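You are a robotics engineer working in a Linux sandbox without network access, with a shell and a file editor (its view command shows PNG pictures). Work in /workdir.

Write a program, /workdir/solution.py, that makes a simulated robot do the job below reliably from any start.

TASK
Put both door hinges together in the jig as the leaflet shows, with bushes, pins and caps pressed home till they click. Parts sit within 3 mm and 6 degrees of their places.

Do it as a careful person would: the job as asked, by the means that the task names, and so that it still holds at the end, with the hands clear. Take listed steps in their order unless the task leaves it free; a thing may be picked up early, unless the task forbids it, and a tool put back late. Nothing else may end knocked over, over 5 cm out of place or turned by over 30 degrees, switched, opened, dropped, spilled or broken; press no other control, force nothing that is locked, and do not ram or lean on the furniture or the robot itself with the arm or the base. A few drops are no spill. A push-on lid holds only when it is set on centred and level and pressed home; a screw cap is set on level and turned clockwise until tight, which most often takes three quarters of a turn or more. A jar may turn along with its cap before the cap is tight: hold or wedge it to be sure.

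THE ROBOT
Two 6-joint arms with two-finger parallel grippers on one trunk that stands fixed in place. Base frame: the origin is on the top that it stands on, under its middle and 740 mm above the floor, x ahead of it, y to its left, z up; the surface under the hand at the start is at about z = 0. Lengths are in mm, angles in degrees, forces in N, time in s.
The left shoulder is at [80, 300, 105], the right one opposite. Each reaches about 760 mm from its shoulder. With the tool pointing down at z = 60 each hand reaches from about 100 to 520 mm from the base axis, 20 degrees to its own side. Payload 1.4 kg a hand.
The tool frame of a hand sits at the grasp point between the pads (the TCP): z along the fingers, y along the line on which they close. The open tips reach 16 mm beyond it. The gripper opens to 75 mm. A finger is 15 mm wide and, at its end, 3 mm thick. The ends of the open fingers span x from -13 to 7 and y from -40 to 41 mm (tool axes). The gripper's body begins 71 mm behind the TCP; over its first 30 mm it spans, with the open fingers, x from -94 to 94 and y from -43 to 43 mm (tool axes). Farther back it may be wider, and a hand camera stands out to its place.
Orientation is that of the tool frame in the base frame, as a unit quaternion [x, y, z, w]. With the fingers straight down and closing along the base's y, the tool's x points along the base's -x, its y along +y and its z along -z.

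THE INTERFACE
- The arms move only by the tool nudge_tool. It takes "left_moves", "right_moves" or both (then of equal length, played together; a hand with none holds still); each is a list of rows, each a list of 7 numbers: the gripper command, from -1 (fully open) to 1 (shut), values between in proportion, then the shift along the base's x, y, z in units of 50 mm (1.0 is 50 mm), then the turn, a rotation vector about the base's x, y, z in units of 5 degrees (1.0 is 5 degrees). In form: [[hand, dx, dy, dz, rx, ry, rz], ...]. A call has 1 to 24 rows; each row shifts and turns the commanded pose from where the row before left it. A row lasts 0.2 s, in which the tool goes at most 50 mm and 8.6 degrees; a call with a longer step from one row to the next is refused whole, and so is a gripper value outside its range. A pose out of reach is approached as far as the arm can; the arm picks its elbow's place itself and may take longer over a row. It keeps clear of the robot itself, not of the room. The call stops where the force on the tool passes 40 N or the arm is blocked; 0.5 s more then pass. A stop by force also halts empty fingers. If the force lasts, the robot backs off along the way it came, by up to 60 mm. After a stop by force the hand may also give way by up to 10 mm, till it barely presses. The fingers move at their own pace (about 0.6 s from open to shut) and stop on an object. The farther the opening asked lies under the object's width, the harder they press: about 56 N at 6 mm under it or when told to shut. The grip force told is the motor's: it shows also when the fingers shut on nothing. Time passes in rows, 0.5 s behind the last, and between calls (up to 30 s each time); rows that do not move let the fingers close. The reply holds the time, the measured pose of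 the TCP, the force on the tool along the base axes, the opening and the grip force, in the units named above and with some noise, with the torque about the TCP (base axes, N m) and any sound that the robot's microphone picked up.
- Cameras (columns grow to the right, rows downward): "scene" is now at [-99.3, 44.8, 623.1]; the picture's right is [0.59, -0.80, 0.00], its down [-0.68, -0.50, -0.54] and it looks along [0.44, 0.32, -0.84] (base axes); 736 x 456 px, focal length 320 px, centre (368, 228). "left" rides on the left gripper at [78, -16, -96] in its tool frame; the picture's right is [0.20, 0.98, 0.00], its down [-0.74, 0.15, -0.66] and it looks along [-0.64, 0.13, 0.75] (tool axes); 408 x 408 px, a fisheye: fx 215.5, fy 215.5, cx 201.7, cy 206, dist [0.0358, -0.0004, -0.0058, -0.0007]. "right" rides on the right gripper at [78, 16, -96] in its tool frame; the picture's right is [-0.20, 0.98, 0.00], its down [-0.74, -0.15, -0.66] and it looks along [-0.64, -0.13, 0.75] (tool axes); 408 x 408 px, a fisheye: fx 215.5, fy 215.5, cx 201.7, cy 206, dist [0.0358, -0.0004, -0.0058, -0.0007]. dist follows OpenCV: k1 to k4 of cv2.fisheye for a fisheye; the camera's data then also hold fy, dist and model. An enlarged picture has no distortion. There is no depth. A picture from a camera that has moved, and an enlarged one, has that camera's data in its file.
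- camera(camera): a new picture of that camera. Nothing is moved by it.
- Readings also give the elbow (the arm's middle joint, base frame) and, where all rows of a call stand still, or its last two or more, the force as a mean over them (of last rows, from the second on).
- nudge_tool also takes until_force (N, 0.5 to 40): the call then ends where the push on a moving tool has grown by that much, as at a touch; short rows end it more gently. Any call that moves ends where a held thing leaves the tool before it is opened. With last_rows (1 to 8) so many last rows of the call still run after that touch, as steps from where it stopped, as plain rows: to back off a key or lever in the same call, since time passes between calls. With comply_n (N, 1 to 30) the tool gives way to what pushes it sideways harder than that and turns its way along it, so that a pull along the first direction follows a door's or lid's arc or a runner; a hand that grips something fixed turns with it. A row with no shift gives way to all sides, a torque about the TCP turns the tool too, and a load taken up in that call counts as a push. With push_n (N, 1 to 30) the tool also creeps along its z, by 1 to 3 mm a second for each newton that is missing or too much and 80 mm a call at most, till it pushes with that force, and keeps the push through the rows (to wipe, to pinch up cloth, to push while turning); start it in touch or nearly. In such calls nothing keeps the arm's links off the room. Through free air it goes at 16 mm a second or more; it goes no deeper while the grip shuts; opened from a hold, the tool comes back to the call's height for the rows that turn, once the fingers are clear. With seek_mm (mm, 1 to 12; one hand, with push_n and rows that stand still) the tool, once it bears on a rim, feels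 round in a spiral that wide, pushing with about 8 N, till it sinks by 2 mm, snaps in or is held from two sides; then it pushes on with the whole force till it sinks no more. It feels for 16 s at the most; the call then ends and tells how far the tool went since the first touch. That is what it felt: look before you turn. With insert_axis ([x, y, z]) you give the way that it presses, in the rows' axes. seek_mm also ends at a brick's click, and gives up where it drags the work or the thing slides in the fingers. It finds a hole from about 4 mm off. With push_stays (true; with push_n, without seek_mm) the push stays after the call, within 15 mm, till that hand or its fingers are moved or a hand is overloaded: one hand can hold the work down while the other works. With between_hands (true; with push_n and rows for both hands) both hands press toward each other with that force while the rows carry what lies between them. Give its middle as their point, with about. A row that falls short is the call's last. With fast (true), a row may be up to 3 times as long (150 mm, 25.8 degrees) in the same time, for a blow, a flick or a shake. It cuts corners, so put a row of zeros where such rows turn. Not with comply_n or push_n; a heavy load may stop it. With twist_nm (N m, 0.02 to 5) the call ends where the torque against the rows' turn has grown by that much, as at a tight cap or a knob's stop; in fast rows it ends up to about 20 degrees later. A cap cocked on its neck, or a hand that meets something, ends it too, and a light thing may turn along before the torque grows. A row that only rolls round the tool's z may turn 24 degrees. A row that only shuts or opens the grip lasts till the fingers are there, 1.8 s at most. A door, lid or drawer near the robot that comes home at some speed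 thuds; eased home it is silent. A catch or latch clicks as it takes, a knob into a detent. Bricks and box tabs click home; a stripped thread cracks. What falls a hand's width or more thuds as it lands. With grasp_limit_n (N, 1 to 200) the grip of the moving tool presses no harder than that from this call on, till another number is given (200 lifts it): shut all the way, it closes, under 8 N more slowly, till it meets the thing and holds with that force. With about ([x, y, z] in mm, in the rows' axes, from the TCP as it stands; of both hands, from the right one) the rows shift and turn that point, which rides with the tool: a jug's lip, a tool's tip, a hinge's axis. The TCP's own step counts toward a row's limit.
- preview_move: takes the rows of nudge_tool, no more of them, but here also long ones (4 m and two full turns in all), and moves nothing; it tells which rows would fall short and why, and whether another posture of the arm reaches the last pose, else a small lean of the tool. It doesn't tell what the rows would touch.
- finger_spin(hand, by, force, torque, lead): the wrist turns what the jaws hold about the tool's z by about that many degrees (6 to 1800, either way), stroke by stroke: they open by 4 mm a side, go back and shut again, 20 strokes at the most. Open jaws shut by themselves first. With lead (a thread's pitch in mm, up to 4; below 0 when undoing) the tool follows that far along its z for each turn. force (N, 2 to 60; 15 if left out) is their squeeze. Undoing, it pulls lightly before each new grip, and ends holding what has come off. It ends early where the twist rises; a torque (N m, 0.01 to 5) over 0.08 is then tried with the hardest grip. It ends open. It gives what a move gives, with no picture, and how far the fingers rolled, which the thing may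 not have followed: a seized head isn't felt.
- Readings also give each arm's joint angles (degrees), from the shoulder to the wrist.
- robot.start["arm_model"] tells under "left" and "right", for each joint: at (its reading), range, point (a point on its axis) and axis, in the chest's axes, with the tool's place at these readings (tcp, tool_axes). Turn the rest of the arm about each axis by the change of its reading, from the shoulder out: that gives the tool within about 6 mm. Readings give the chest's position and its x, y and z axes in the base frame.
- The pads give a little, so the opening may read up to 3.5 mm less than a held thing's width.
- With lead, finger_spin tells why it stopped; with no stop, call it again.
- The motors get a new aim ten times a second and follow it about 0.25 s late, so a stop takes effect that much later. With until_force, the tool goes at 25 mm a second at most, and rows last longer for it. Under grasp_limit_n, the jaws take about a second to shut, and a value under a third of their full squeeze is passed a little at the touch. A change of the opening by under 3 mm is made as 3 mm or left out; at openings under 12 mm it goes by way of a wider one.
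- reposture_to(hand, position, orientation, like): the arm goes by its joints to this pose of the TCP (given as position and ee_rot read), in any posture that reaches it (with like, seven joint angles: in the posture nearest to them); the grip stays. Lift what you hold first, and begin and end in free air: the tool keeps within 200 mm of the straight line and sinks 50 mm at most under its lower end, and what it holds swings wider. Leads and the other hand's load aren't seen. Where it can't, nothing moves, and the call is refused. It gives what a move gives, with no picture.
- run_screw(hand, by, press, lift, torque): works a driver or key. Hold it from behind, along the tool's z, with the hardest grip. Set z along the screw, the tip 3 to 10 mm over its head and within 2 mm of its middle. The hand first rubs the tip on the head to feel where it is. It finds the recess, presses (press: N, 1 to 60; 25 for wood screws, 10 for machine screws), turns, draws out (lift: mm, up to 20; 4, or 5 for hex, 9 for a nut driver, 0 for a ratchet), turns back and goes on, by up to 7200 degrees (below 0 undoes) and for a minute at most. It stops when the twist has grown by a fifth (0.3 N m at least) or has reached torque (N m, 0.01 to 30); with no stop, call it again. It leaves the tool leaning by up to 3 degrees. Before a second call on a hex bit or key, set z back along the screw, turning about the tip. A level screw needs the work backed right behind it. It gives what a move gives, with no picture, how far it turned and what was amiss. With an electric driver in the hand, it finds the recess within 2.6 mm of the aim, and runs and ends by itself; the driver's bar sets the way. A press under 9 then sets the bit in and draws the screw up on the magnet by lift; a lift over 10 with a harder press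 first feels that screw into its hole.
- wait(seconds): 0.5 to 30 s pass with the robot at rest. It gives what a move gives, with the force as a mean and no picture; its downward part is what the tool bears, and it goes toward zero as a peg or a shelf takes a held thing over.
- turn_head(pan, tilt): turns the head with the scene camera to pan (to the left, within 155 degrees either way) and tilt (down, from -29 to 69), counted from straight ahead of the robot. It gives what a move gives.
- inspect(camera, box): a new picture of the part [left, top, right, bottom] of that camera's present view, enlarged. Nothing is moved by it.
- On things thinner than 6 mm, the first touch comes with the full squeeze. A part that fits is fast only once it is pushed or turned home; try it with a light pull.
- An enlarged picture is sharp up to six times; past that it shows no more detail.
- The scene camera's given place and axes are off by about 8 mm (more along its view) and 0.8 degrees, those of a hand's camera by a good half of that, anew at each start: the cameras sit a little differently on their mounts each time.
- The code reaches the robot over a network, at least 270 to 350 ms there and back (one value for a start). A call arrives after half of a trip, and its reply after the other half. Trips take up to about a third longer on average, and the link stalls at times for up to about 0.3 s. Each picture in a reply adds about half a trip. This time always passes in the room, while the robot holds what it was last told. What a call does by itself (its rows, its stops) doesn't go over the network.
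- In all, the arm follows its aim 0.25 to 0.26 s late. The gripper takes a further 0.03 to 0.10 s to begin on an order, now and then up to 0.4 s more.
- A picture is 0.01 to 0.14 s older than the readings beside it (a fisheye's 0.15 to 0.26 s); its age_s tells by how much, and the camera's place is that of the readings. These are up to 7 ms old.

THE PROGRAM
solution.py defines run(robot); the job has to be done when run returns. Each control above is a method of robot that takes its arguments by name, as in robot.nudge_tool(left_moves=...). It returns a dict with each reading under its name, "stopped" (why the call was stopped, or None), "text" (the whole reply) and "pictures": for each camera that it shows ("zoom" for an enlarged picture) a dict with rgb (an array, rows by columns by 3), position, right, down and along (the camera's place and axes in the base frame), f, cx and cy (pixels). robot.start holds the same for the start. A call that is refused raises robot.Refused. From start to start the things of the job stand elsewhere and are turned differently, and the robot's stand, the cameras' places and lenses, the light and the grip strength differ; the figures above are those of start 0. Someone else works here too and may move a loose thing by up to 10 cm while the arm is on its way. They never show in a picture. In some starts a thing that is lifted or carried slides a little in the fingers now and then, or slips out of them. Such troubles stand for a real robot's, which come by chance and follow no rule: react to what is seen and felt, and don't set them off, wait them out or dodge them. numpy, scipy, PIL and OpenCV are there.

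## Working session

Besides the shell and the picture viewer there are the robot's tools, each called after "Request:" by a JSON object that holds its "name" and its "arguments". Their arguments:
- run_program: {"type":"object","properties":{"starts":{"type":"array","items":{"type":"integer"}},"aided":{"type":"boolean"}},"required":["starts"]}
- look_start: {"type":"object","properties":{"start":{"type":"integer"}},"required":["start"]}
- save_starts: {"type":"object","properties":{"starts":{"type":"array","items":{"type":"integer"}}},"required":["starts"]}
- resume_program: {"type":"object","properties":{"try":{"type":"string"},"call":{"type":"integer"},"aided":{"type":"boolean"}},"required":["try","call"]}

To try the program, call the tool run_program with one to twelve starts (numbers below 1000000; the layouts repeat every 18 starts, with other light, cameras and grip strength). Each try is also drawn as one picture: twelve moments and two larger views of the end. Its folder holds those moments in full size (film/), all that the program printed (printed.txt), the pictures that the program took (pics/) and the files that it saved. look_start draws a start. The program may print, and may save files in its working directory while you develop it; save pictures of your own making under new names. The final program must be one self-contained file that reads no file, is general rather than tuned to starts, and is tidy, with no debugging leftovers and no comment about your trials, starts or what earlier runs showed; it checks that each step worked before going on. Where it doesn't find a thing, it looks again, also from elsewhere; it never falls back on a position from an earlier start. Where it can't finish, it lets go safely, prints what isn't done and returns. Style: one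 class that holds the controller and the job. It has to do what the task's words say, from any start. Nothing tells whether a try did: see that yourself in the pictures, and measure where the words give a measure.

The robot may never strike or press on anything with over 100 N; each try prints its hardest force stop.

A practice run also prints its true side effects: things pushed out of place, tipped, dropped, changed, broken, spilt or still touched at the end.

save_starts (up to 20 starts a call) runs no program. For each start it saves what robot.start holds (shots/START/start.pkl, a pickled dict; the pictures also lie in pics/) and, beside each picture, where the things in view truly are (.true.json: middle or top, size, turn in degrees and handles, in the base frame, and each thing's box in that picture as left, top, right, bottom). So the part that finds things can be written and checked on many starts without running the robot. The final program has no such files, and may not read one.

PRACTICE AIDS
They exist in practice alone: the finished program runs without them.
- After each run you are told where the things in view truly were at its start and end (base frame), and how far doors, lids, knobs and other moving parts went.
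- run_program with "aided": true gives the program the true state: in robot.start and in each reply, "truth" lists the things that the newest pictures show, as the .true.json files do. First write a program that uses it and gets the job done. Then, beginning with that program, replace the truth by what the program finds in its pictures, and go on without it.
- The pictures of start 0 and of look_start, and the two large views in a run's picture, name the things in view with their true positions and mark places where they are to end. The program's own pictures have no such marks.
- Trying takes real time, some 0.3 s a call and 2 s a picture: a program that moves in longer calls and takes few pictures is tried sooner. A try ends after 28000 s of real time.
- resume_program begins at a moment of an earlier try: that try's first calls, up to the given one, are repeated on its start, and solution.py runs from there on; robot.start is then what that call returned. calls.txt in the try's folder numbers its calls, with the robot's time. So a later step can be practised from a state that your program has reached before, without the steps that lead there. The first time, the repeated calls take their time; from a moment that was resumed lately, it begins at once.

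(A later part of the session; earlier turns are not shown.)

Request:
{"name": "run_program", "arguments": {"starts": [137,138,139,140,141,142,143,144,145,146,147,148]}}

```text
start 137: the program ran to its end; ended at 619 s after 431 calls; force stops 0; side effects: none; picture: runs/052_start137/film.png
truly, at the start (base frame, mm): body leaf middle [174.0, 105.0, 22.0], turned 66.0 degrees; forked door leaf middle [332.0, 110.0, 33.0], turned 92.0 degrees; stop roller middle [399.0, 577.0, 28.0], turned -84.0 degrees; body leaf middle [104.0, -35.0, 22.0], turned 56.0 degrees; forked door leaf middle [336.0, -27.0, 33.0], turned 109.0 degrees; stop roller middle [320.0, 569.0, 28.0], turned -84.0 degrees; hinge bush middle [394.0, 627.0, 36.0], turned -84.0 degrees; hinge pin middle [389.0, 677.0, 32.0], turned -84.0 degrees; roller cap middle [405.0, 527.0, 29.0], turned -84.0 degrees; hinge bush middle [315.0, 619.0, 36.0], turned -84.0 degrees; hinge pin middle [310.0, 668.0, 32.0], turned -84.0 degrees; roller cap middle [325.0, 519.0, 29.0], turned -84.0 degrees; hinge parts board middle [357.0, 598.0, 15.0], turned 96.0 degrees; work gloves middle [-149.0, 762.0, 13.0], turned 82.0 degrees; leaflet middle [-155.0, 385.0, 133.0], turned 91.0 degrees
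truly, at the end (base frame, mm): body leaf middle [190.0, 240.0, 40.0], turned 90.0 degrees; forked door leaf middle [228.0, 360.0, 45.0], turned 90.0 degrees; stop roller middle [237.0, 240.0, 62.0], turned -18.0 degrees; body leaf middle [190.0, 360.0, 40.0], turned 90.0 degrees; forked door leaf middle [228.0, 240.0, 45.0], turned 90.0 degrees; stop roller middle [238.0, 360.0, 62.0], turned 0.0 degrees; hinge bush middle [210.0, 240.0, 36.0], turned -117.0 degrees; hinge pin middle [210.0, 240.0, 40.0], turned -121.0 degrees; roller cap middle [238.0, 360.0, 75.0], turned 160.0 degrees; hinge bush middle [210.0, 360.0, 36.0], turned 12.0 degrees; hinge pin middle [210.0, 360.0, 40.0], turned -89.0 degrees; roller cap middle [238.0, 240.0, 75.0], turned -130.0 degrees; work gloves middle [-149.0, 762.0, 13.0], turned 82.0 degrees; leaflet middle [-155.0, 385.0, 133.0], turned 91.0 degrees; hinge parts board middle [357.0, 598.0, 15.0], turned 96.0 degrees
Both hinges are put together.

start 138: the program ran to its end; ended at 531 s after 347 calls; force stops 0; side effects: none; picture: runs/052_start138/film.png
truly, at the start (base frame, mm): body leaf middle [265.0, 413.0, 22.0], turned -80.0 degrees; forked door leaf middle [-21.0, 438.0, 33.0], turned -117.0 degrees; stop roller middle [194.0, -65.0, 28.0], turned 95.0 degrees; body leaf middle [230.0, 509.0, 22.0], turned -87.0 degrees; forked door leaf middle [137.0, 430.0, 33.0], turned -70.0 degrees; stop roller middle [274.0, -58.0, 28.0], turned 95.0 degrees; hinge bush middle [199.0, -115.0, 36.0], turned 95.0 degrees; hinge pin middle [203.0, -165.0, 32.0], turned 95.0 degrees; roller cap middle [189.0, -15.0, 29.0], turned 95.0 degrees; hinge bush middle [278.0, -107.0, 36.0], turned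 95.0 degrees; hinge pin middle [283.0, -157.0, 32.0], turned 95.0 degrees; roller cap middle [269.0, -8.0, 29.0], turned 95.0 degrees; work gloves middle [499.0, -262.0, 13.0], turned -98.0 degrees; leaflet middle [477.0, 322.0, 133.0], turned -97.0 degrees; hinge parts board middle [236.0, -86.0, 15.0], turned -85.0 degrees; pencil middle [530.0, -700.0, 4.0], turned -76.0 degrees
truly, at the end (base frame, mm): body leaf middle [160.0, 260.0, 40.0], turned -90.0 degrees; forked door leaf middle [-21.0, 438.0, 33.0], turned -117.0 degrees; stop roller middle [194.0, -65.0, 28.0], turned 95.0 degrees; body leaf middle [160.0, 140.0, 40.0], turned -90.0 degrees; forked door leaf middle [122.0, 140.0, 45.0], turned -90.0 degrees; stop roller middle [112.0, 140.0, 62.0], turned 19.0 degrees; hinge bush middle [140.0, 260.0, 36.0], turned 68.0 degrees; roller cap middle [189.0, -15.0, 29.0], turned 95.0 degrees; hinge pin middle [140.0, 140.0, 40.0], turned 139.0 degrees; roller cap middle [112.0, 140.0, 76.0], turned -171.0 degrees; pencil middle [530.0, -700.0, 4.0], turned -76.0 degrees
Not done: fork 0: the block that an arm stands on takes up its seat
Not done: pin 0: a step before it isn't done
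Not done: roller 0: a step before it isn't done
Not done: cap 0: a step before it isn't done

start 139: the program ran to its end; ended at 626 s after 444 calls; force stops 0; side effects: none; picture: runs/052_start139/film.png
truly, at the start (base frame, mm): body leaf middle [85.0, -476.0, 22.0], turned 111.0 degrees; forked door leaf middle [374.0, -377.0, 33.0], turned 61.0 degrees; stop roller middle [282.0, 28.0, 28.0], turned -88.0 degrees; body leaf middle [215.0, -462.0, 22.0], turned 94.0 degrees; forked door leaf middle [224.0, -563.0, 33.0], turned 76.0 degrees; stop roller middle [203.0, 25.0, 28.0], turned -88.0 degrees; hinge bush middle [281.0, 78.0, 36.0], turned -88.0 degrees; hinge pin middle [279.0, 128.0, 32.0], turned -88.0 degrees; roller cap middle [284.0, -22.0, 29.0], turned -88.0 degrees; hinge bush middle [201.0, 75.0, 36.0], turned -88.0 degrees; hinge pin middle [199.0, 125.0, 32.0], turned -88.0 degrees; roller cap middle [204.0, -25.0, 29.0], turned -88.0 degrees; hinge parts board middle [242.0, 52.0, 15.0], turned 92.0 degrees
truly, at the end (base frame, mm): body leaf middle [190.0, -310.0, 40.0], turned 90.0 degrees; forked door leaf middle [228.0, -190.0, 45.0], turned 90.0 degrees; stop roller middle [238.0, -190.0, 62.0], turned -19.0 degrees; body leaf middle [191.0, -190.0, 40.0], turned 90.0 degrees; forked door leaf middle [228.0, -310.0, 45.0], turned 90.0 degrees; stop roller middle [238.0, -310.0, 62.0], turned -180.0 degrees; hinge bush middle [210.0, -310.0, 36.0], turned 152.0 degrees; hinge pin middle [210.0, -310.0, 40.0], turned -179.0 degrees; roller cap middle [238.0, -310.0, 75.0], turned -160.0 degrees; hinge pin middle [210.0, -190.0, 40.0], turned -149.0 degrees; roller cap middle [238.0, -190.0, 75.0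], turned -119.0 degrees
Both hinges are put together.

start 140: the program ran to its end; ended at 601 s after 421 calls; force stops 0; side effects: none; picture: runs/052_start140/film.png
truly, at the start (base frame, mm): body leaf middle [80.0, 92.0, 22.0], turned 61.0 degrees; forked door leaf middle [312.0, 94.0, 33.0], turned 97.0 degrees; stop roller middle [229.0, 596.0, 28.0], turned -96.0 degrees; body leaf middle [107.0, -38.0, 22.0], turned 105.0 degrees; forked door leaf middle [359.0, 0.0, 33.0], turned 79.0 degrees; stop roller middle [150.0, 604.0, 28.0], turned -96.0 degrees; hinge bush middle [234.0, 646.0, 36.0], turned -96.0 degrees; hinge pin middle [239.0, 696.0, 32.0], turned -96.0 degrees; roller cap middle [224.0, 547.0, 29.0], turned -96.0 degrees; hinge bush middle [155.0, 654.0, 36.0], turned -96.0 degrees; hinge pin middle [160.0, 704.0, 32.0], turned -96.0 degrees; roller cap middle [145.0, 554.0, 29.0], turned -96.0 degrees; hinge parts board middle [192.0, 625.0, 15.0], turned 84.0 degrees
truly, at the end (base frame, mm): body leaf middle [190.0, 240.0, 40.0], turned 90.0 degrees; forked door leaf middle [228.0, 240.0, 45.0], turned 90.0 degrees; stop roller middle [238.0, 240.0, 62.0], turned -148.0 degrees; body leaf middle [190.0, 360.0, 40.0], turned 90.0 degrees; forked door leaf middle [228.0, 360.0, 45.0], turned 90.0 degrees; stop roller middle [238.0, 360.0, 62.0], turned -130.0 degrees; hinge pin middle [210.0, 240.0, 40.0], turned -160.0 degrees; roller cap middle [238.0, 240.0, 75.0], turned -149.0 degrees; hinge pin middle [210.0, 360.0, 40.0], turned -140.0 degrees; roller cap middle [238.0, 360.0, 75.0], turned -130.0 degrees; work gloves middle [-149.0, 762.0, 13.0], turned 82.0 degrees; hinge parts board middle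 [193.0, 625.0, 15.0], turned 85.0 degrees; leaflet middle [-138.0, 329.0, 133.0], turned 86.0 degrees
Both hinges are put together.

start 141: the program ran to its end; ended at 648 s after 427 calls; force stops 0; side effects: none; picture: runs/052_start141/film.png
truly, at the start (base frame, mm): body leaf middle [271.0, 48.0, 22.0], turned -122.0 degrees; forked door leaf middle [102.0, 42.0, 33.0], turned -101.0 degrees; stop roller middle [190.0, -426.0, 28.0], turned 108.0 degrees; body leaf middle [191.0, 194.0, 22.0], turned -91.0 degrees; forked door leaf middle [102.0, 131.0, 33.0], turned -95.0 degrees; stop roller middle [266.0, -400.0, 28.0], turned 108.0 degrees; hinge bush middle [206.0, -473.0, 36.0], turned 108.0 degrees; hinge pin middle [221.0, -520.0, 32.0], turned 108.0 degrees; roller cap middle [174.0, -378.0, 29.0], turned 108.0 degrees; hinge bush middle [282.0, -448.0, 36.0], turned 108.0 degrees; hinge pin middle [297.0, -495.0, 32.0], turned 108.0 degrees; roller cap middle [250.0, -353.0, 29.0], turned 108.0 degrees; hinge parts board middle [236.0, -437.0, 15.0], turned -72.0 degrees; work gloves middle [549.0, -612.0, 13.0], turned -98.0 degrees
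truly, at the end (base frame, mm): body leaf middle [210.0, -90.0, 40.0], turned -90.0 degrees; forked door leaf middle [172.0, -210.0, 45.0], turned -91.0 degrees; stop roller middle [162.0, -90.0, 62.0], turned -22.0 degrees; body leaf middle [210.0, -210.0, 40.0], turned -90.0 degrees; forked door leaf middle [172.0, -90.0, 45.0], turned -90.0 degrees; stop roller middle [162.0, -210.0, 62.0], turned 148.0 degrees; hinge pin middle [190.0, -210.0, 40.0], turned 178.0 degrees; roller cap middle [162.0, -210.0, 76.0], turned -172.0 degrees; hinge pin middle [190.0, -90.0, 40.0], turned -173.0 degrees; roller cap middle [162.0, -90.0, 75.0], turned -131.0 degrees
Both hinges are put together.

start 142: the program ran to its end; ended at 659 s after 468 calls; force stops 0; side effects: none; picture: runs/052_start142/film.png
truly, at the start (base frame, mm): body leaf middle [81.0, 117.0, 22.0], turned 74.0 degrees; forked door leaf middle [344.0, 120.0, 33.0], turned 57.0 degrees; stop roller middle [244.0, 564.0, 28.0], turned -94.0 degrees; body leaf middle [179.0, -57.0, 22.0], turned 92.0 degrees; forked door leaf middle [366.0, -8.0, 33.0], turned 133.0 degrees; stop roller middle [165.0, 570.0, 28.0], turned -94.0 degrees; hinge bush middle [248.0, 614.0, 36.0], turned -94.0 degrees; hinge pin middle [252.0, 664.0, 32.0], turned -94.0 degrees; roller cap middle [241.0, 514.0, 29.0], turned -94.0 degrees; hinge bush middle [168.0, 620.0, 36.0], turned -94.0 degrees; hinge pin middle [172.0, 670.0, 32.0], turned -94.0 degrees; roller cap middle [161.0, 520.0, 29.0], turned -94.0 degrees; hinge parts board middle [206.0, 592.0, 15.0], turned 86.0 degrees
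truly, at the end (base frame, mm): body leaf middle [191.0, 240.0, 40.0], turned 90.0 degrees; forked door leaf middle [228.0, 240.0, 45.0], turned 90.0 degrees; stop roller middle [238.0, 360.0, 62.0], turned -111.0 degrees; body leaf middle [191.0, 360.0, 40.0], turned 90.0 degrees; forked door leaf middle [228.0, 360.0, 45.0], turned 91.0 degrees; stop roller middle [238.0, 240.0, 62.0], turned -171.0 degrees; hinge bush middle [210.0, 360.0, 36.0], turned 169.0 degrees; hinge pin middle [210.0, 240.0, 40.0], turned -150.0 degrees; roller cap middle [238.0, 360.0, 76.0], turned -111.0 degrees; hinge pin middle [210.0, 360.0, 40.0], turned -132.0 degrees; roller cap middle [238.0, 240.0, 75.0], turned 178.0 degrees; work gloves middle [-149.0, 762.0, 13.0], turned 82.0 degrees; hinge parts board middle [207.0, 592.0, 15.0], turned 86.0 degrees; leaflet middle [-141.0, 327.0, 133.0], turned 87.0 degrees
Both hinges are put together.

start 143: the program ran to its end; ended at 670 s after 448 calls; force stops 0; side effects: none; picture: runs/052_start143/film.png
truly, at the start (base frame, mm): body leaf middle [117.0, -56.0, 22.0], turned -41.0 degrees; forked door leaf middle [2.0, -174.0, 33.0], turned -22.0 degrees; stop roller middle [408.0, -436.0, 28.0], turned 131.0 degrees; body leaf middle [155.0, 124.0, 22.0], turned -50.0 degrees; forked door leaf middle [-71.0, -70.0, 33.0], turned -46.0 degrees; stop roller middle [468.0, -383.0, 28.0], turned 131.0 degrees; hinge bush middle [441.0, -473.0, 36.0], turned 131.0 degrees; hinge pin middle [473.0, -511.0, 32.0], turned 131.0 degrees; roller cap middle [375.0, -398.0, 29.0], turned 131.0 degrees; hinge bush middle [501.0, -421.0, 36.0], turned 131.0 degrees; hinge pin middle [534.0, -458.0, 32.0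], turned 131.0 degrees; roller cap middle [435.0, -345.0, 29.0], turned 131.0 degrees; leaflet middle [514.0, 8.0, 133.0], turned -42.0 degrees; hinge parts board middle [454.0, -428.0, 15.0], turned -49.0 degrees
truly, at the end (base frame, mm): body leaf middle [212.0, -128.0, 40.0], turned -45.0 degrees; forked door leaf middle [185.0, -154.0, 45.0], turned -45.0 degrees; stop roller middle [178.0, -162.0, 62.0], turned 173.0 degrees; body leaf middle [297.0, -213.0, 40.0], turned -45.0 degrees; forked door leaf middle [270.0, -239.0, 45.0], turned -46.0 degrees; stop roller middle [263.0, -246.0, 62.0], turned 64.0 degrees; hinge pin middle [283.0, -226.0, 40.0], turned -177.0 degrees; roller cap middle [263.0, -246.0, 75.0], turned 153.0 degrees; hinge pin middle [198.0, -142.0, 40.0], turned 170.0 degrees; roller cap middle [178.0, -161.0, 75.0], turned 164.0 degrees; hinge parts board middle [454.0, -428.0, 15.0], turned -49.0 degrees
Both hinges are put together.

start 144: the program ran to its end; ended at 680 s after 447 calls; force stops 0; side effects: none; picture: runs/052_start144/film.png
truly, at the start (base frame, mm): body leaf middle [82.0, 121.0, 22.0], turned 122.0 degrees; forked door leaf middle [346.0, 115.0, 33.0], turned 62.0 degrees; stop roller middle [347.0, 545.0, 28.0], turned -89.0 degrees; body leaf middle [136.0, -45.0, 22.0], turned 84.0 degrees; forked door leaf middle [344.0, -7.0, 33.0], turned 61.0 degrees; stop roller middle [267.0, 543.0, 28.0], turned -89.0 degrees; hinge bush middle [346.0, 595.0, 36.0], turned -89.0 degrees; hinge pin middle [345.0, 645.0, 32.0], turned -89.0 degrees; roller cap middle [349.0, 495.0, 29.0], turned -89.0 degrees; hinge bush middle [266.0, 593.0, 36.0], turned -89.0 degrees; hinge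 pin middle [265.0, 643.0, 32.0], turned -89.0 degrees; roller cap middle [269.0, 493.0, 29.0], turned -89.0 degrees; hinge parts board middle [307.0, 569.0, 15.0], turned 91.0 degrees
truly, at the end (base frame, mm): body leaf middle [190.0, 240.0, 40.0], turned 90.0 degrees; forked door leaf middle [228.0, 240.0, 45.0], turned 90.0 degrees; stop roller middle [238.0, 360.0, 62.0], turned -90.0 degrees; body leaf middle [190.0, 360.0, 40.0], turned 90.0 degrees; forked door leaf middle [228.0, 360.0, 45.0], turned 90.0 degrees; stop roller middle [238.0, 240.0, 62.0], turned -139.0 degrees; hinge bush middle [210.0, 360.0, 36.0], turned -156.0 degrees; hinge pin middle [210.0, 240.0, 40.0], turned -137.0 degrees; roller cap middle [238.0, 240.0, 75.0], turned -109.0 degrees; hinge bush middle [210.0, 240.0, 36.0], turned -144.0 degrees; hinge pin middle [210.0, 360.0, 40.0], turned -98.0 degrees; roller cap middle [238.0, 360.0, 75.0], turned -89.0 degrees; work gloves middle [-149.0, 762.0, 13.0], turned 82.0 degrees; hinge parts board middle [307.0, 569.0, 15.0], turned 91.0 degrees; leaflet middle [-143.0, 291.0, 133.0], turned 87.0 degrees
Both hinges are put together.

start 145: the program ran to its end; ended at 692 s after 448 calls; force stops 0; side effects: none; picture: runs/052_start145/film.png
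truly, at the start (base frame, mm): body leaf middle [286.0, 191.0, 22.0], turned -93.0 degrees; forked door leaf middle [26.0, 162.0, 33.0], turned -68.0 degrees; stop roller middle [210.0, -361.0, 28.0], turned 120.0 degrees; body leaf middle [289.0, 295.0, 22.0], turned -125.0 degrees; forked door leaf middle [152.0, 156.0, 33.0], turned -55.0 degrees; stop roller middle [279.0, -320.0, 28.0], turned 120.0 degrees; hinge bush middle [235.0, -404.0, 36.0], turned 120.0 degrees; hinge pin middle [260.0, -447.0, 32.0], turned 120.0 degrees; roller cap middle [185.0, -317.0, 29.0], turned 120.0 degrees; hinge bush middle [304.0, -364.0, 36.0], turned 120.0 degrees; hinge pin middle [329.0, -407.0, 32.0], turned 120.0 degrees; roller cap middle [254.0, -277.0, 29.0], turned 120.0 degrees; hinge parts board middle [257.0, -362.0, 15.0], turned -60.0 degrees; leaflet middle [510.0, -56.0, 133.0], turned -95.0 degrees; work gloves middle [549.0, -512.0, 13.0], turned -98.0 degrees
truly, at the end (base frame, mm): body leaf middle [210.0, 10.0, 40.0], turned -90.0 degrees; forked door leaf middle [172.0, 10.0, 45.0], turned -91.0 degrees; stop roller middle [162.0, 10.0, 62.0], turned -21.0 degrees; body leaf middle [210.0, -110.0, 40.0], turned -90.0 degrees; forked door leaf middle [172.0, -110.0, 45.0], turned -90.0 degrees; stop roller middle [162.0, -110.0, 62.0], turned 180.0 degrees; hinge pin middle [190.0, -110.0, 40.0], turned -161.0 degrees; roller cap middle [162.0, 10.0, 75.0], turned -18.0 degrees; hinge bush middle [190.0, 10.0, 36.0], turned -149.0 degrees; hinge pin middle [190.0, 10.0, 40.0], turned -150.0 degrees; roller cap middle [162.0, -110.0, 75.0], turned -150.0 degrees
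Both hinges are put together.

start 146: the program ran to its end; ended at 1294 s after 522 calls; force stops 0; side effects: none; picture: runs/052_start146/film.png
truly, at the start (base frame, mm): body leaf middle [148.0, 76.0, 22.0], turned 85.0 degrees; forked door leaf middle [396.0, 112.0, 33.0], turned 108.0 degrees; stop roller middle [164.0, 547.0, 28.0], turned -125.0 degrees; body leaf middle [170.0, -59.0, 22.0], turned 73.0 degrees; forked door leaf middle [348.0, 30.0, 33.0], turned 90.0 degrees; stop roller middle [98.0, 593.0, 28.0], turned -125.0 degrees; hinge bush middle [193.0, 588.0, 36.0], turned -125.0 degrees; hinge pin middle [221.0, 629.0, 32.0], turned -125.0 degrees; roller cap middle [135.0, 506.0, 29.0], turned -125.0 degrees; hinge bush middle [127.0, 634.0, 36.0], turned -125.0 degrees; hinge pin middle [156.0, 675.0, 32.0], turned -125.0 degrees; roller cap middle [70.0, 552.0, 29.0], turned -125.0 degrees; hinge parts board middle [145.0, 591.0, 15.0], turned 55.0 degrees
truly, at the end (base frame, mm): body leaf middle [190.0, 360.0, 40.0], turned 90.0 degrees; forked door leaf middle [228.0, 360.0, 45.0], turned 90.0 degrees; stop roller middle [164.0, 547.0, 28.0], turned -125.0 degrees; forked door leaf middle [281.0, -4.0, 33.0], turned 78.0 degrees; stop roller middle [238.0, 360.0, 62.0], turned -170.0 degrees; hinge bush middle [193.0, 588.0, 36.0], turned -125.0 degrees; hinge pin middle [210.0, 360.0, 40.0], turned 149.0 degrees; roller cap middle [238.0, 360.0, 75.0], turned -179.0 degrees; hinge pin middle [156.0, 675.0, 32.0], turned -125.0 degrees; roller cap middle [70.0, 552.0, 29.0], turned -125.0 degrees; work gloves middle [-149.0, 762.0, 13.0], turned 82.0 degrees; hinge parts board middle [146.0, 591.0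, 15.0], turned 55.0 degrees; leaflet middle [-133.0, 357.0, 133.0], turned 82.0 degrees; scrap tray middle [180.0, -730.0, 15.0], turned 87.0 degrees
Not done: body 0: it can't be found
Not done: bush 0: a step before it isn't done
Not done: fork 0: a step before it isn't done
Not done: pin 0: a step before it isn't done
Not done: roller 0: a step before it isn't done
Not done: cap 0: a step before it isn't done

start 147: the program ran to its end; ended at 793 s after 530 calls; force stops 0; side effects: none; picture: runs/052_start147/film.png
truly, at the start (base frame, mm): body leaf middle [130.0, 27.0, 22.0], turned -47.0 degrees; forked door leaf middle [-114.0, -151.0, 33.0], turned -73.0 degrees; stop roller middle [289.0, -498.0, 28.0], turned 145.0 degrees; body leaf middle [44.0, 134.0, 22.0], turned -87.0 degrees; forked door leaf middle [-181.0, -50.0, 33.0], turned -23.0 degrees; stop roller middle [335.0, -432.0, 28.0], turned 145.0 degrees; hinge bush middle [330.0, -527.0, 36.0], turned 145.0 degrees; hinge pin middle [372.0, -555.0, 32.0], turned 145.0 degrees; roller cap middle [248.0, -470.0, 29.0], turned 145.0 degrees; hinge bush middle [376.0, -461.0, 36.0], turned 145.0 degrees; hinge pin middle [417.0, -489.0, 32.0], turned 145.0 degrees; roller cap middle [294.0, -404.0, 29.0], turned 145.0 degrees; hinge parts board middle [333.0, -479.0, 15.0], turned -35.0 degrees; leaflet middle [341.0, 90.0, 133.0], turned -37.0 degrees
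truly, at the end (base frame, mm): body leaf middle [226.0, -212.0, 40.0], turned -45.0 degrees; forked door leaf middle [200.0, -239.0, 45.0], turned -45.0 degrees; stop roller middle [193.0, -246.0, 62.0], turned -96.0 degrees; body leaf middle [141.0, -128.0, 40.0], turned -45.0 degrees; forked door leaf middle [115.0, -154.0, 45.0], turned -45.0 degrees; stop roller middle [108.0, -161.0, 62.0], turned -126.0 degrees; hinge pin middle [127.0, -142.0, 40.0], turned -125.0 degrees; roller cap middle [108.0, -161.0, 75.0], turned -117.0 degrees; hinge pin middle [212.0, -226.0, 40.0], turned -177.0 degrees; roller cap middle [193.0, -246.0, 75.0], turned 164.0 degrees; hinge parts board middle [333.0, -479.0, 15.0], turned -35.0 degrees
Both hinges are put together.

start 148: the program ran to its end; ended at 702 s after 445 calls; force stops 0; side effects: none; picture: runs/052_start148/film.png
truly, at the start (base frame, mm): body leaf middle [302.0, -5.0, 22.0], turned -63.0 degrees; forked door leaf middle [104.0, 77.0, 33.0], turned -81.0 degrees; stop roller middle [147.0, -484.0, 28.0], turned 121.0 degrees; body leaf middle [299.0, 133.0, 22.0], turned -130.0 degrees; forked door leaf middle [147.0, 194.0, 33.0], turned -63.0 degrees; stop roller middle [216.0, -443.0, 28.0], turned 121.0 degrees; hinge bush middle [173.0, -527.0, 36.0], turned 121.0 degrees; hinge pin middle [199.0, -570.0, 32.0], turned 121.0 degrees; roller cap middle [122.0, -441.0, 29.0], turned 121.0 degrees; hinge bush middle [242.0, -486.0, 36.0], turned 121.0 degrees; hinge pin middle [267.0, -529.0, 32.0], turned 121.0 degrees; leaflet middle [532.0, -132.0, 133.0], turned -99.0 degrees; hinge parts board middle [194.0, -485.0, 15.0], turned -59.0 degrees; work gloves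 middle [549.0, -612.0, 13.0], turned -98.0 degrees
truly, at the end (base frame, mm): body leaf middle [210.0, -210.0, 40.0], turned -90.0 degrees; forked door leaf middle [172.0, -210.0, 45.0], turned -90.0 degrees; stop roller middle [162.0, -90.0, 62.0], turned -130.0 degrees; body leaf middle [210.0, -90.0, 40.0], turned -90.0 degrees; forked door leaf middle [172.0, -90.0, 45.0], turned -90.0 degrees; stop roller middle [162.0, -210.0, 62.0], turned -159.0 degrees; hinge pin middle [190.0, -210.0, 40.0], turned -170.0 degrees; roller cap middle [162.0, -90.0, 75.0], turned -91.0 degrees; hinge bush middle [190.0, -90.0, 36.0], turned -158.0 degrees; hinge pin middle [190.0, -90.0, 40.0], turned -160.0 degrees; roller cap middle [162.0, -210.0, 75.0], turned -140.0 degrees; hinge parts board middle [197.0, -485.0, 15.0], turned -60.0 degrees
Both hinges are put together.
```

View /workdir/runs/052_start146/film.png

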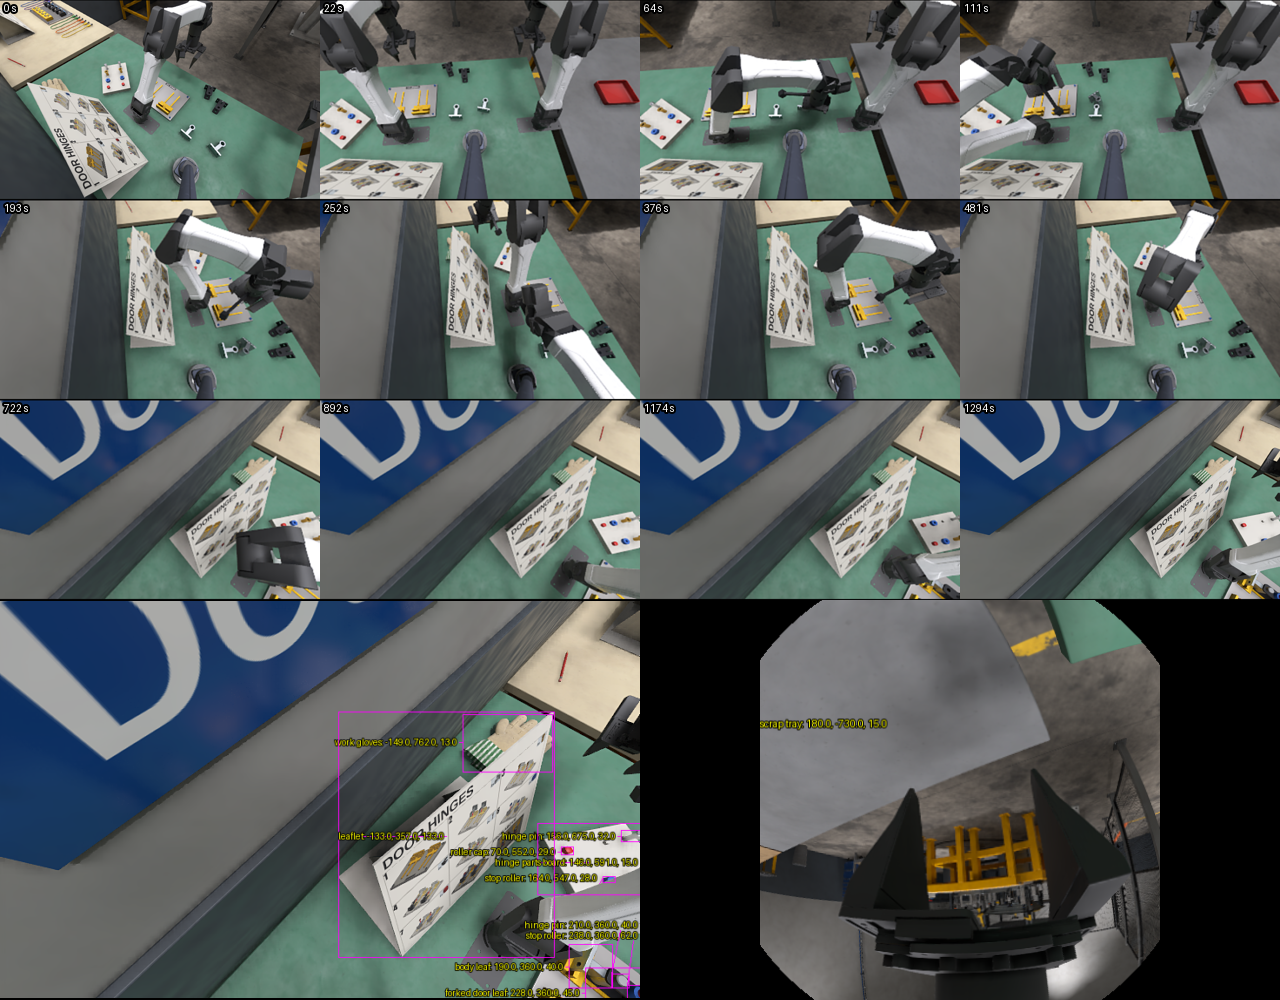

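```bash
cd /workdir && ls runs/052_start146 && head -c 5000 runs/052_start146/calls.txt | cut -c1-160 | head -60; cat dev/show.py
```

```text
calls.txt
film
film.png
pics
printed.txt
solution.py
1 1.3 s turn_head
2 1.6 s inspect
3 2.2 s inspect
4 3.9 s inspect
5 6.3 s inspect
6 7.6 s inspect
7 8.9 s inspect
8 10.2 s inspect
9 11.6 s inspect
10 12.9 s inspect
11 14.1 s inspect
12 16.8 s turn_head
13 17.1 s inspect
14 17.7 s inspect
15 18.9 s inspect
16 20.2 s inspect
17 21.9 s preview_move
18 24.0 s nudge_tool
19 24.4 s preview_move
20 27.2 s nudge_tool
21 28.2 s nudge_tool
22 28.6 s inspect
23 29.3 s inspect
24 31.0 s preview_move
25 34.5 s nudge_tool
26 34.8 s inspect
27 36.0 s preview_move
28 41.7 s nudge_tool
29 42.0 s preview_move
30 43.9 s nudge_tool
31 44.2 s inspect
32 45.2 s preview_move
33 50.8 s nudge_tool
34 51.2 s preview_move
35 55.4 s nudge_tool
36 55.8 s inspect
37 58.0 s nudge_tool
38 58.3 s inspect
39 60.4 s nudge_tool
40 61.4 s nudge_tool
41 62.7 s nudge_tool
42 64.3 s nudge_tool
43 66.4 s nudge_tool
44 66.7 s inspect
45 68.0 s preview_move
46 70.7 s nudge_tool
47 71.8 s nudge_tool
48 72.2 s preview_move
49 76.6 s nudge_tool
50 76.9 s inspect
51 77.5 s inspect
52 79.1 s nudge_tool
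53 79.4 s inspect
54 80.0 s inspect
55 104.0 s inspect
56 108.5 s inspect
57 111.2 s inspect
58 114.5 s inspect
59 139.1 s turn_head
60 139.4 s inspect
"""show.py run first last [cols scale] : overlays of the observations between two calls"""
from lib import *
run=sys.argv[1]; a,b=int(sys.argv[2]),int(sys.argv[3]); cols=int(sys.argv[4]) if len(sys.argv)>4 else 4; sc=float(sys.argv[5]) if len(sys.argv)>5 else 1
d,log,notes=rlog(run); idx=[i for i,(n,k,r) in enumerate(log) if n in('inspect','camera') and 'refused' not in r]
fs=[f for f in sorted(glob.glob(d+'/pics/*.png'),key=lambda f:int(f.split('/')[-1].split('_')[0])) if not f.split('/')[-1].startswith('000')]; ims=[]
for i,f in zip(idx,fs):
    if not a<=i<=b: continue
    N=[n for n in notes if n[0]==i and n[1]=='observe']; v=load(f)
    items={n[2]:(finger_shape(round(2*n[7])/2) if n[2] in SIDE else SHAPES[kind_of(n[2])],n[4]) for n in N}
    if N and N[0][8][0]!='s' and N[0][8].split()[0] not in items: items['f']=(finger_shape(round(2*N[0][7])/2),N[0][6][N[0][8].split()[0]])
    im=overlay(v,list(items.values()) if 'raw' not in sys.argv else [],sc,.6); cv2.putText(im,'%d '%i+' '.join('%s %.2f'%(n[2],n[5]) for n in N),(3,12),0,.4,(255,0,255)); ims.append(im)
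sheet(ims,'view/a.png',cols); print(len(ims))
```

```bash
cd /workdir && ls runs/052_start146/film; ls runs/052_start146/pics | grep png | sed -n 20,70p | tr '\n' ' '; cat src/41_look.py
```

```text
00_0s.png
01_22s.png
02_64s.png
03_111s.png
04_193s.png
05_252s.png
06_376s.png
07_481s.png
08_722s.png
09_892s.png
10_1174s.png
11_1294s.png
032_zoom.png 038_zoom.png 044_zoom.png 047_zoom.png 054_zoom.png 062_zoom.png 063_zoom.png 065_zoom.png 066_zoom.png 067_zoom.png 069_zoom.png 070_zoom.png 072_zoom.png 075_zoom.png 076_zoom.png 077_zoom.png 078_zoom.png 080_zoom.png 081_zoom.png 083_zoom.png 084_zoom.png 086_zoom.png 087_zoom.png 089_zoom.png 090_zoom.png 093_zoom.png 094_zoom.png 095_zoom.png 096_zoom.png 097_zoom.png 099_zoom.png 102_zoom.png 104_zoom.png 105_zoom.png 107_zoom.png 112_zoom.png 116_zoom.png 120_zoom.png 121_zoom.png 122_zoom.png 124_zoom.png 125_zoom.png 126_zoom.png 129_zoom.png 130_zoom.png 131_zoom.png 132_zoom.png 133_zoom.png 134_zoom.png 137_zoom.png 138_zoom.png     # --------------------------------------------------------------- looking
    @staticmethod
    def read_pose(picture):
        u, _, v = np.linalg.svd(np.array([picture["right"], picture["down"], picture["along"]], float).T)
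        return frame(picture["position"], u @ v)

    def picture(self, camera, points=None):
        """A picture of that camera, enlarged as far as it still takes in the points."""
        lens = self.robot.start["pictures"][camera]
        middle = np.array(lens["rgb"].shape[1::-1]) / 2
        half = middle * (0.8 if camera in SIDE else 1)
        if points is not None:
            P = apply(inv(self.pose(camera + " camera")), points)
            angle = np.arctan2(norm(P[:, :2]), P[:, 2]).clip(0, 1.2)
            radius = angle * (1 + lens["dist"][0] * angle ** 2) if camera in SIDE else np.tan(angle)
            uv = np.clip((lens["cx"], lens["cy"]) + lens["f"] * radius[:, None] * unit(P[:, :2]), middle - half, middle + half)
            small = middle * max((np.ptp(uv, axis=0) / middle).max() / 2, 0.18)
            middle, half = np.clip((uv.min(0) + uv.max(0)) / 2, middle - half + small, middle + half - small), small
        box = [int(v) for v in np.r_[middle - half, middle + half]]
        picture = self.ask("inspect", camera=camera, box=box)["pictures"]["zoom"]
        if camera not in SIDE:
            self.head = self.read_pose(picture)
        rgb = cv2.GaussianBlur(np.float32(picture["rgb"]) * self.gains[camera], (0, 0), 0.8)
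        centre = np.array([picture["cx"], picture["cy"]]) - 0.5
        view = view_of(rgb, float(picture["f"]), centre, np.full(rgb.shape[:2], FAR, np.float32))
        if points is not None and view.f > 5.5 * norm(P.mean(0)):
            view = shrunk(view, 5 * norm(P.mean(0)) / view.f)
        view.source, view.camera = camera, camera + " camera"
        self.shade(view)
        return view

    def shade(self, view):
        """Mark where the robot itself shows in the picture."""
        balls = [np.c_[np.linspace(*POLE[:2], 60), np.full(60, POLE[2])]]
        for hand, arm in self.arms.items():
            own = arm_balls(hand, arm.opening)
            own = own[own[:, 0] < (2 if hand == view.source else 7)]
            balls.append(np.c_[place_balls(chain(hand, self.true_joints(hand)), own), own[:, 4]])
        balls = np.vstack(balls)
        P = apply(inv(self.pose(view.camera)), balls[:, :3])
        for k in np.argsort(-P[:, 2]):
            if P[k, 2] > max(2 * balls[k, 3], 0.4 * norm(P[k])):
                rays = unit(P[k]) + balls[k, 3] / norm(P[k]) * GLOBE
                cv2.fillConvexPoly(view.depth, cv2.convexHull(project(view, 1000 * rays).astype(np.int32)), float(P[k, 2]))

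    def screens(self, view, name):
        """The things that may hide this one in the picture, with their poses in the camera's frame."""
        names = self.things() + [view.source] * (view.source in SIDE)
        return [(self.model(n), self.pose(n, view.camera)) for n in names if n != name]

    def observe(self, view, name, doubt=None, about=None):
        """Find the thing in the picture near where it is expected, and learn from it. Tells whether it was found.

        A doubt says how far it may have moved meanwhile; that is believed only where it fits the picture clearly better."""
        prior, J = self.relation(name, view.camera)
        model, kind, best = self.model(name), kind_of(name), None
        ray = inv(prior)[:3, 3] - model.middle
        spread = J @ self.cov @ J.T + 0.01 * np.eye(6)
        spread[:3, :3] += np.outer(ray, ray) * (0.002 if name == "jig" else 0.025 if kind in ROUND else 0.006) ** 2
        least = 0.6 if name in SIDE else 0.54 if name == "jig" else 0.45 if kind in LOOKS else 0.5
        efforts = (1, 6) if name in SIDE else (1, 3) if name == "jig" else (1,)
        for more in [np.zeros((6, 6))] + ([] if doubt is None else [self.spread_of(name, doubt, about)]):
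            fit = locate(view, model, prior, spread + more, self.screens(view, name), efforts)
            fit.step, fit.more = twist(inv(prior) @ fit.pose), more
            surprise = fit.step @ np.linalg.solve(spread + more, fit.step)
            allowed = 150 if fit.found > 0.7 and fit.count > 200 else 60 if doubt is None else 30
            if fit.found >= least - 0.06 * (kind == "body" and fit.count > 220) and fit.count >= 15 and surprise < allowed:
                best = fit if not best or fit.support > 1.12 * best.support and fit.found > best.found + 5 / fit.count else best
            if not more.any() or best is None or best is fit:  # DEV
                self.trail("observe", view, name, prior, fit, surprise)
        if name in self.nodes:
            self.nodes[name].absences = 0 if best else self.nodes[name].absences + (fit.count > 60 and fit.found < 0.35)
        if best:
            if best.more.any():
                self.loosen(name, best.more)
            self.learn(J, spread + best.more, best.step, best.information)
        return bool(best)

    def look(self, hand, name, margin, doubt=None):
        """Take a picture of the thing and observe it. Tells whether it was found."""
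        return self.observe(self.picture(hand, self.bounds(name, margin)), name, doubt)

    # ------------------------------------------------------------- searching
    def from_above(self, view, image, height):
        """The image as a map of the bench at that height."""
        P = apply(inv(self.pose(view.camera)), GRID + height * Z)
        uv = np.where(P[..., 2:] > 30, project(view, P), -9).astype(np.float32)
        return cv2.remap(np.float32(image), uv[..., 0], uv[..., 1], cv2.INTER_LINEAR)

    def spots(self, view, name, near):
        """Places where something of the thing's colour and size lies that nothing known accounts for, the likeliest first."""
        kind, model = kind_of(name), self.model(name)
        known = cv2.dilate(np.uint8(view.depth < FAR), np.ones((3, 3) if near is None else (19, 19)))
        ground, nests = np.zeros_like(known), np.zeros_like(known)
        tops = [SHAPES["jig"], SHAPES["board"]] * (near is not None) + [FEET] * (kind in LOOKS)
        for other, at in self.screens(view, name) + [(FEET, inv(self.pose(view.camera)))]:
            mask = ground if any(other is top for top in tops) else known
            mask |= silhouette(view, other.solids, at)
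            nests |= silhouette(view, [piece for piece in other.solids if piece.look == "yellow"], at)
        known, bench, grey = cv2.dilate(known, np.ones((3, 3))), likeness(view.rgb, "bench"), view.rgb.mean(2) + 1
        if kind in LOOKS:
            own = likeness(view.rgb, LOOKS[kind]) * (1 - 0.75 * (kind == "bush") * cv2.dilate(nests, np.ones((5, 5))))
        else:
            darker = ramp(1 - grey / cv2.dilate(grey, np.ones((31, 31))), 0.15, 0.4)
            own = np.where(ground, darker, 1) * (1 - bench) * (1 - (kind != "board") * likeness(view.rgb, "brass"))
        layers = np.dstack([own * (1 - known), np.maximum(bench, ground) * (1 - known), 1 - known])
        own, around, shown = np.moveaxis(self.from_above(view, layers, min(model.middle[2], 22)), -1, 0)

        def blurred(image, share=0.5):
            return cv2.GaussianBlur(image, (0, 0), share * model.size / CELL)

        score = (blurred(own, 0.18) - blurred(own)) * ramp(blurred(around) / (blurred(shown) + 1e-6), 0.25, 0.55)
        peaks = (score > 0.06) & (score == cv2.dilate(score, np.ones((7, 7))))
        places, eye = GRID[peaks] + min(model.middle[2], 22) * Z, self.pose(view.camera)[:3, 3]
        for place in places[:len(places) * (near is not None)]:
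            raised = {top: place + (eye - place) * top / (eye[2] - place[2]) for top in (BOARD_TOP, PLATE_TOP)}
            place[:] = next((spot for top, spot in raised.items() if self.top_at(spot) == top), place)
        doubt = 1 if near is None else 1 + (norm(places[:, :2] - near[:2]) / 120) ** 2
        by_place, by_looks = (np.argsort(np.argsort(-value)) for value in (score[peaks] / doubt, score[peaks]))
        return places[np.argsort(np.minimum(by_place, by_looks + 1.5))]

    def top_at(self, spot, margin=0.0):
        """How high the surface is on which a thing would lie there."""
        tops = [top for name, top in (("jig", PLATE_TOP), ("board", BOARD_TOP)) if name in self.things()
                and (np.abs(apply(inv(self.pose(name)), spot)[:2]) < self.model(name).high[:2] + margin).all()]
        return max(tops, default=0.0)

    def recognise(self, view, name, model, poses, reach, least, lean=1.0):
        """Search the picture for the thing near these poses, and take note of it where it is found.

        Straight edges are everywhere, so a bare leaf has to show its holes too, unless it has just been sighted there."""
        camera, others = self.pose(view.camera), self.screens(view, name)
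        fit = search(view, camera, model, poses, reach, others, lean)
        if lean > 1 and fit.found > 0.45:  # it may be propped up, and a leaf looks much the same from either side
            centre = frame(model.dots.mean(0))
            poses = [camera @ fit.pose @ centre @ frame(R=rot(turn) @ rot(Y * flip)) @ inv(centre)
                     for turn in self.chance.normal(0, 12, (200, 3)) for flip in (0, 180)]
            fit = max(fit, search(view, camera, model, poses, reach / 2, others, lean), key=worth)
        self.trail("observe", view, name, fit.pose, fit, -1)
        shown = fit.count / max(len(outline(whole_view(view), model, fit.pose).P), 1)
        middle = apply(camera @ fit.pose, model.middle)
        expected = self.sighting is not None and norm(middle - self.sighting) < 30
        bare = kind_of(name) in ("body", "fork") and len(model.P) == len(self.model(name).P)
        least += 0.4 * max(0.75 - shown, 0) + 0.7 * max(0.6 - fit.holes, 0) * (bare and not expected)
        twins = [other for other in self.things() if other != name and kind_of(other) == kind_of(name)]
        if fit.found < least or fit.count < 40 or any(norm(self.middle(twin) - middle) < 0.4 * model.size for twin in twins):
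            return False
        if min(norm(middle - apply(pose, model.middle)) for pose in poses) > 2 * reach + 10:
            return False
        depth = np.r_[0.04 * (inv(fit.pose)[:3, 3] - model.middle), 0, 0, 0]
        self.declare(name, view.camera, fit.pose, np.zeros(6))
        self.loosen(name, np.diag([4, 4, 4, 9, 9, 9]) + np.outer(depth, depth), fit.pose @ frame(model.middle))
        self.hand_over(name, None)
        if lean == 1:
            at = self.pose(name)
            rest = max(poses, key=lambda pose: pose[2, :3] @ at[2, :3])
            level = flat(0, 0, 0, yaw_of(at @ inv(rest))) @ rest
            level[:2, 3] += (apply(at, model.middle) - apply(level, model.middle))[:2]
            self.assume(name, None, level, (FAR, FAR, 0.2, 0.1, 0.1, FAR), model.middle)
        return True

    def seek(self, view, name, near, tried):
        """Take a closer look at the places in the picture where the thing may be. Tells whether it was found.

        A part that is lost may have fallen over, and on the jig or at an edge it may lean any way."""
        kind, model = kind_of(name), self.loaded(name)
        if kind == "leaflet":
            return self.seek_leaflet(view)
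        if kind == "board":
            model = group(model, [(SHAPES[part], np.array([x, y, z])) for part, (x, z) in BOARD.items() for y in (-40, 40)])
        misses = self.nodes[name].misses if near is not None else []
        fresh = [spot for spot in self.spots(view, name, near)
                 if all(norm(spot - other) > 25 for other in tried.setdefault(kind, []))
                 and sum(norm((spot - miss)[:2]) < 25 for miss in misses) < 3]
        for spot in fresh[:4 if near is None else 5]:
            tried[kind].append(spot)
            close = self.picture(view.source, spot + corners(*np.outer((-0.62, 0.62), (1, 1, 0.4)) * (model.size + 20)))
            floor = self.top_at(spot) if near is not None else 0.0
            at_edge = self.top_at(spot, model.size / 3) != self.top_at(spot, -model.size / 3)
            uneven = near is not None and (floor == PLATE_TOP or at_edge)
            nearby = norm(spot - self.pose(view.camera)[:3, 3]) < (1.5 if near is None else 2.5) * model.size
            places = [spot] + [spot + rot(Z * turn) @ X * 0.17 * model.size for turn in range(0, 360 * nearby, 60)]
            poses = [flat(*place[:2], floor, yaw) @ rest for rest in rests(kind)[:1 if near is None else None]
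                     for yaw in range(0, 1 if kind in ROUND and abs(rest[2, 2]) > 0.9 else 360, 10) for place in places]
            if uneven:
                leans = self.chance.normal(0, 8, (len(poses), 3)) * (1, 1, 0)
                poses += [frame(spot + 5 * Z, rot(lean)) @ shifted(pose, -spot) for pose, lean in zip(poses, leans)]
            if self.recognise(close, name, model, poses, 0.3 * model.size, 0.56, 12.0 if uneven else 1.0):
                if kind == "board":
                    self.take_stock(close)
                return True
        return False

    def seek_leaflet(self, view):
        """The leaflet stands behind the jig, with its back to the wall."""
        if "jig" not in self.things():
            return False
        jig = self.pose("jig")
        poses = [jig @ flat(x, 345, 0, yaw) for x in (-100, 0, 100) for yaw in (-12, -6, 0, 6, 12)]
        if not self.recognise(view, "leaflet", SHAPES["leaflet"], poses, 70, 0.5):
            return False
        self.wall = np.r_[-jig[:3, 1], (self.bounds("leaflet") @ jig[:3, 1]).max()]
        return True

    def take_stock(self, view):
        """Put the small parts at their places on the board, each first one at the place that is seen to hold it more surely."""
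        board = self.pose("board", view.camera)
        for kind, (x, z) in BOARD.items():
            places = [frame((x, y, z)) for y in (-40, 40)]
            fits = [refine(view, SHAPES[kind], board @ at, board @ at, (3, 3, 2, 1, 1, 1), [(SHAPES["board"], board)])
                    for at in places]
            for station, k in enumerate(np.argsort([-fit.found if fit.count > 10 else -0.5 for fit in fits])):
                self.declare(f"{kind} {station}", "board", places[k], (2, 2, 0.3, 0.5, 0.5, 0.01))

    def head_views(self, pans):
        """Pictures from the head, turned to one pan after another."""
        for pan in pans:
            self.ask("turn_head", pan=float(np.clip(pan, -150, 150)), tilt=64.0)
            self.loosen("scene camera", (0.5, 0.5, 0.5, 0.1, 0.1, 0.1))
            view = self.picture("scene")
            self.bench = np.maximum(self.bench, self.from_above(view, likeness(view.rgb, "bench"), 0))
            yield view

    def hand_views(self, near, count, name=None):
        """Pictures from a hand over one part of the bench after another, the nearest to the place first."""
        places = GRID[::30, ::30][cv2.GaussianBlur(self.bench, (0, 0), 10)[::30, ::30] > 0.15]
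        for place in [near] + sorted(places, key=lambda place: norm(place - near))[1:count]:
            tools = self.stances(place, (130,))
            costs = {hand: self.costs(hand, tools[:, None], 75) + 20 * hides(hand, tools, place) + 3 * (hand != self.active)
                     + self.chance.uniform(0, 1.5, len(tools)) for hand in SIDE}
            hand = min(SIDE, key=lambda hand: costs[hand].min())
            if costs[hand].min() < np.inf:
                with suppress(RuntimeError):
                    self.take_turn(hand)
                    self.arms[hand].opening = 75.0
                    self.go(hand, tools[costs[hand].argmin()])
                if name:
                    self.nodes[name].lost = True
                yield self.picture(hand)

    def overviews(self, near):
        """Pictures in which to search: from the working hand, from the head, and then from the hands moved about."""
        if self.active:
            self.grip(self.active, 75 if self.pose(self.active)[2, 3] > FLOOR + 15 else self.arms[self.active].opening)
            yield self.picture(self.active)
        pan = self.robot.start["head pan, tilt"][0] if near is None else np.degrees(np.arctan2(near[1], max(near[0], 0) + 150))
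        yield from self.head_views(pan + np.array([0, -45, 45]))
        if self.wall is not None:
            yield from self.hand_views(self.middle("jig") if near is None else near, 5)
            for hand in SIDE:
                self.park(hand)
        yield from self.head_views(pan + np.array([-20, 20, -100, 100]))
        if self.wall is not None:
            yield from self.hand_views(self.middle("jig") if near is None else near, 16)

    def survey(self):
        """Look from one place after another until the jig, the leaflet, the board and the leaves are found."""
        names = ["jig", "leaflet", "board", "fork 0", "fork 1", "body 0", "body 1"]
        for view in self.overviews(None):
            tried = {}
            names = [name for name in names if not self.seek(view, name, None, tried)]
            if not names:
                return
        raise RuntimeError("can't find the " + " and the ".join(names))

    def seek_in_nest(self, name):
        """A leaf that is lost over a seat may have dropped into it, with what it carried. Tells whether it is seen there."""
        model, self.sighting = self.loaded(name), None
        for seat in [self.seat(f"{kind_of(name)} {station}") for station in (0, 1) if kind_of(name) not in ROUND]:
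            if norm((apply(seat, model.middle) - self.nodes[name].misses[-1])[:2]) < 40:
                for view in self.hand_views(seat[:3, 3], 1, name):
                    close = self.picture(view.source, apply(seat, corners(model.P.min(0) - 15, model.P.max(0) + 15)))
                    self.observe(close, "jig")
                    return self.recognise(close, name, model, [seat], 10, 0.56, 3.0)
        return False

    def find_again(self, name):
        """Search for a lost part around where it was first missed, and tell whether it was found.

        What is seen from afar has to pass a close look too."""
        node = self.nodes[name]
        if self.seek_in_nest(name):
            return True
        for rider in [other for other in self.nodes if self.nodes[other].parent == name and kind_of(other) == "fork"]:
            with suppress(RuntimeError):
                self.lose(rider, "has come off")
        for view in self.overviews(node.misses[0]):
            self.trail("seek", name)
            self.sighting = None
            if self.seek(view, name, node.misses[0], {}):
                self.sighting = self.middle(name)
                if view.source in SIDE and norm((self.sighting - self.pose(view.source)[:3, 3])[:2]) < 90:
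                    return True
                if all(self.seek(close, name, self.sighting, {}) for close in self.hand_views(self.sighting, 1, name)):
                    return True
                node.misses.append(self.sighting)
        return False
```

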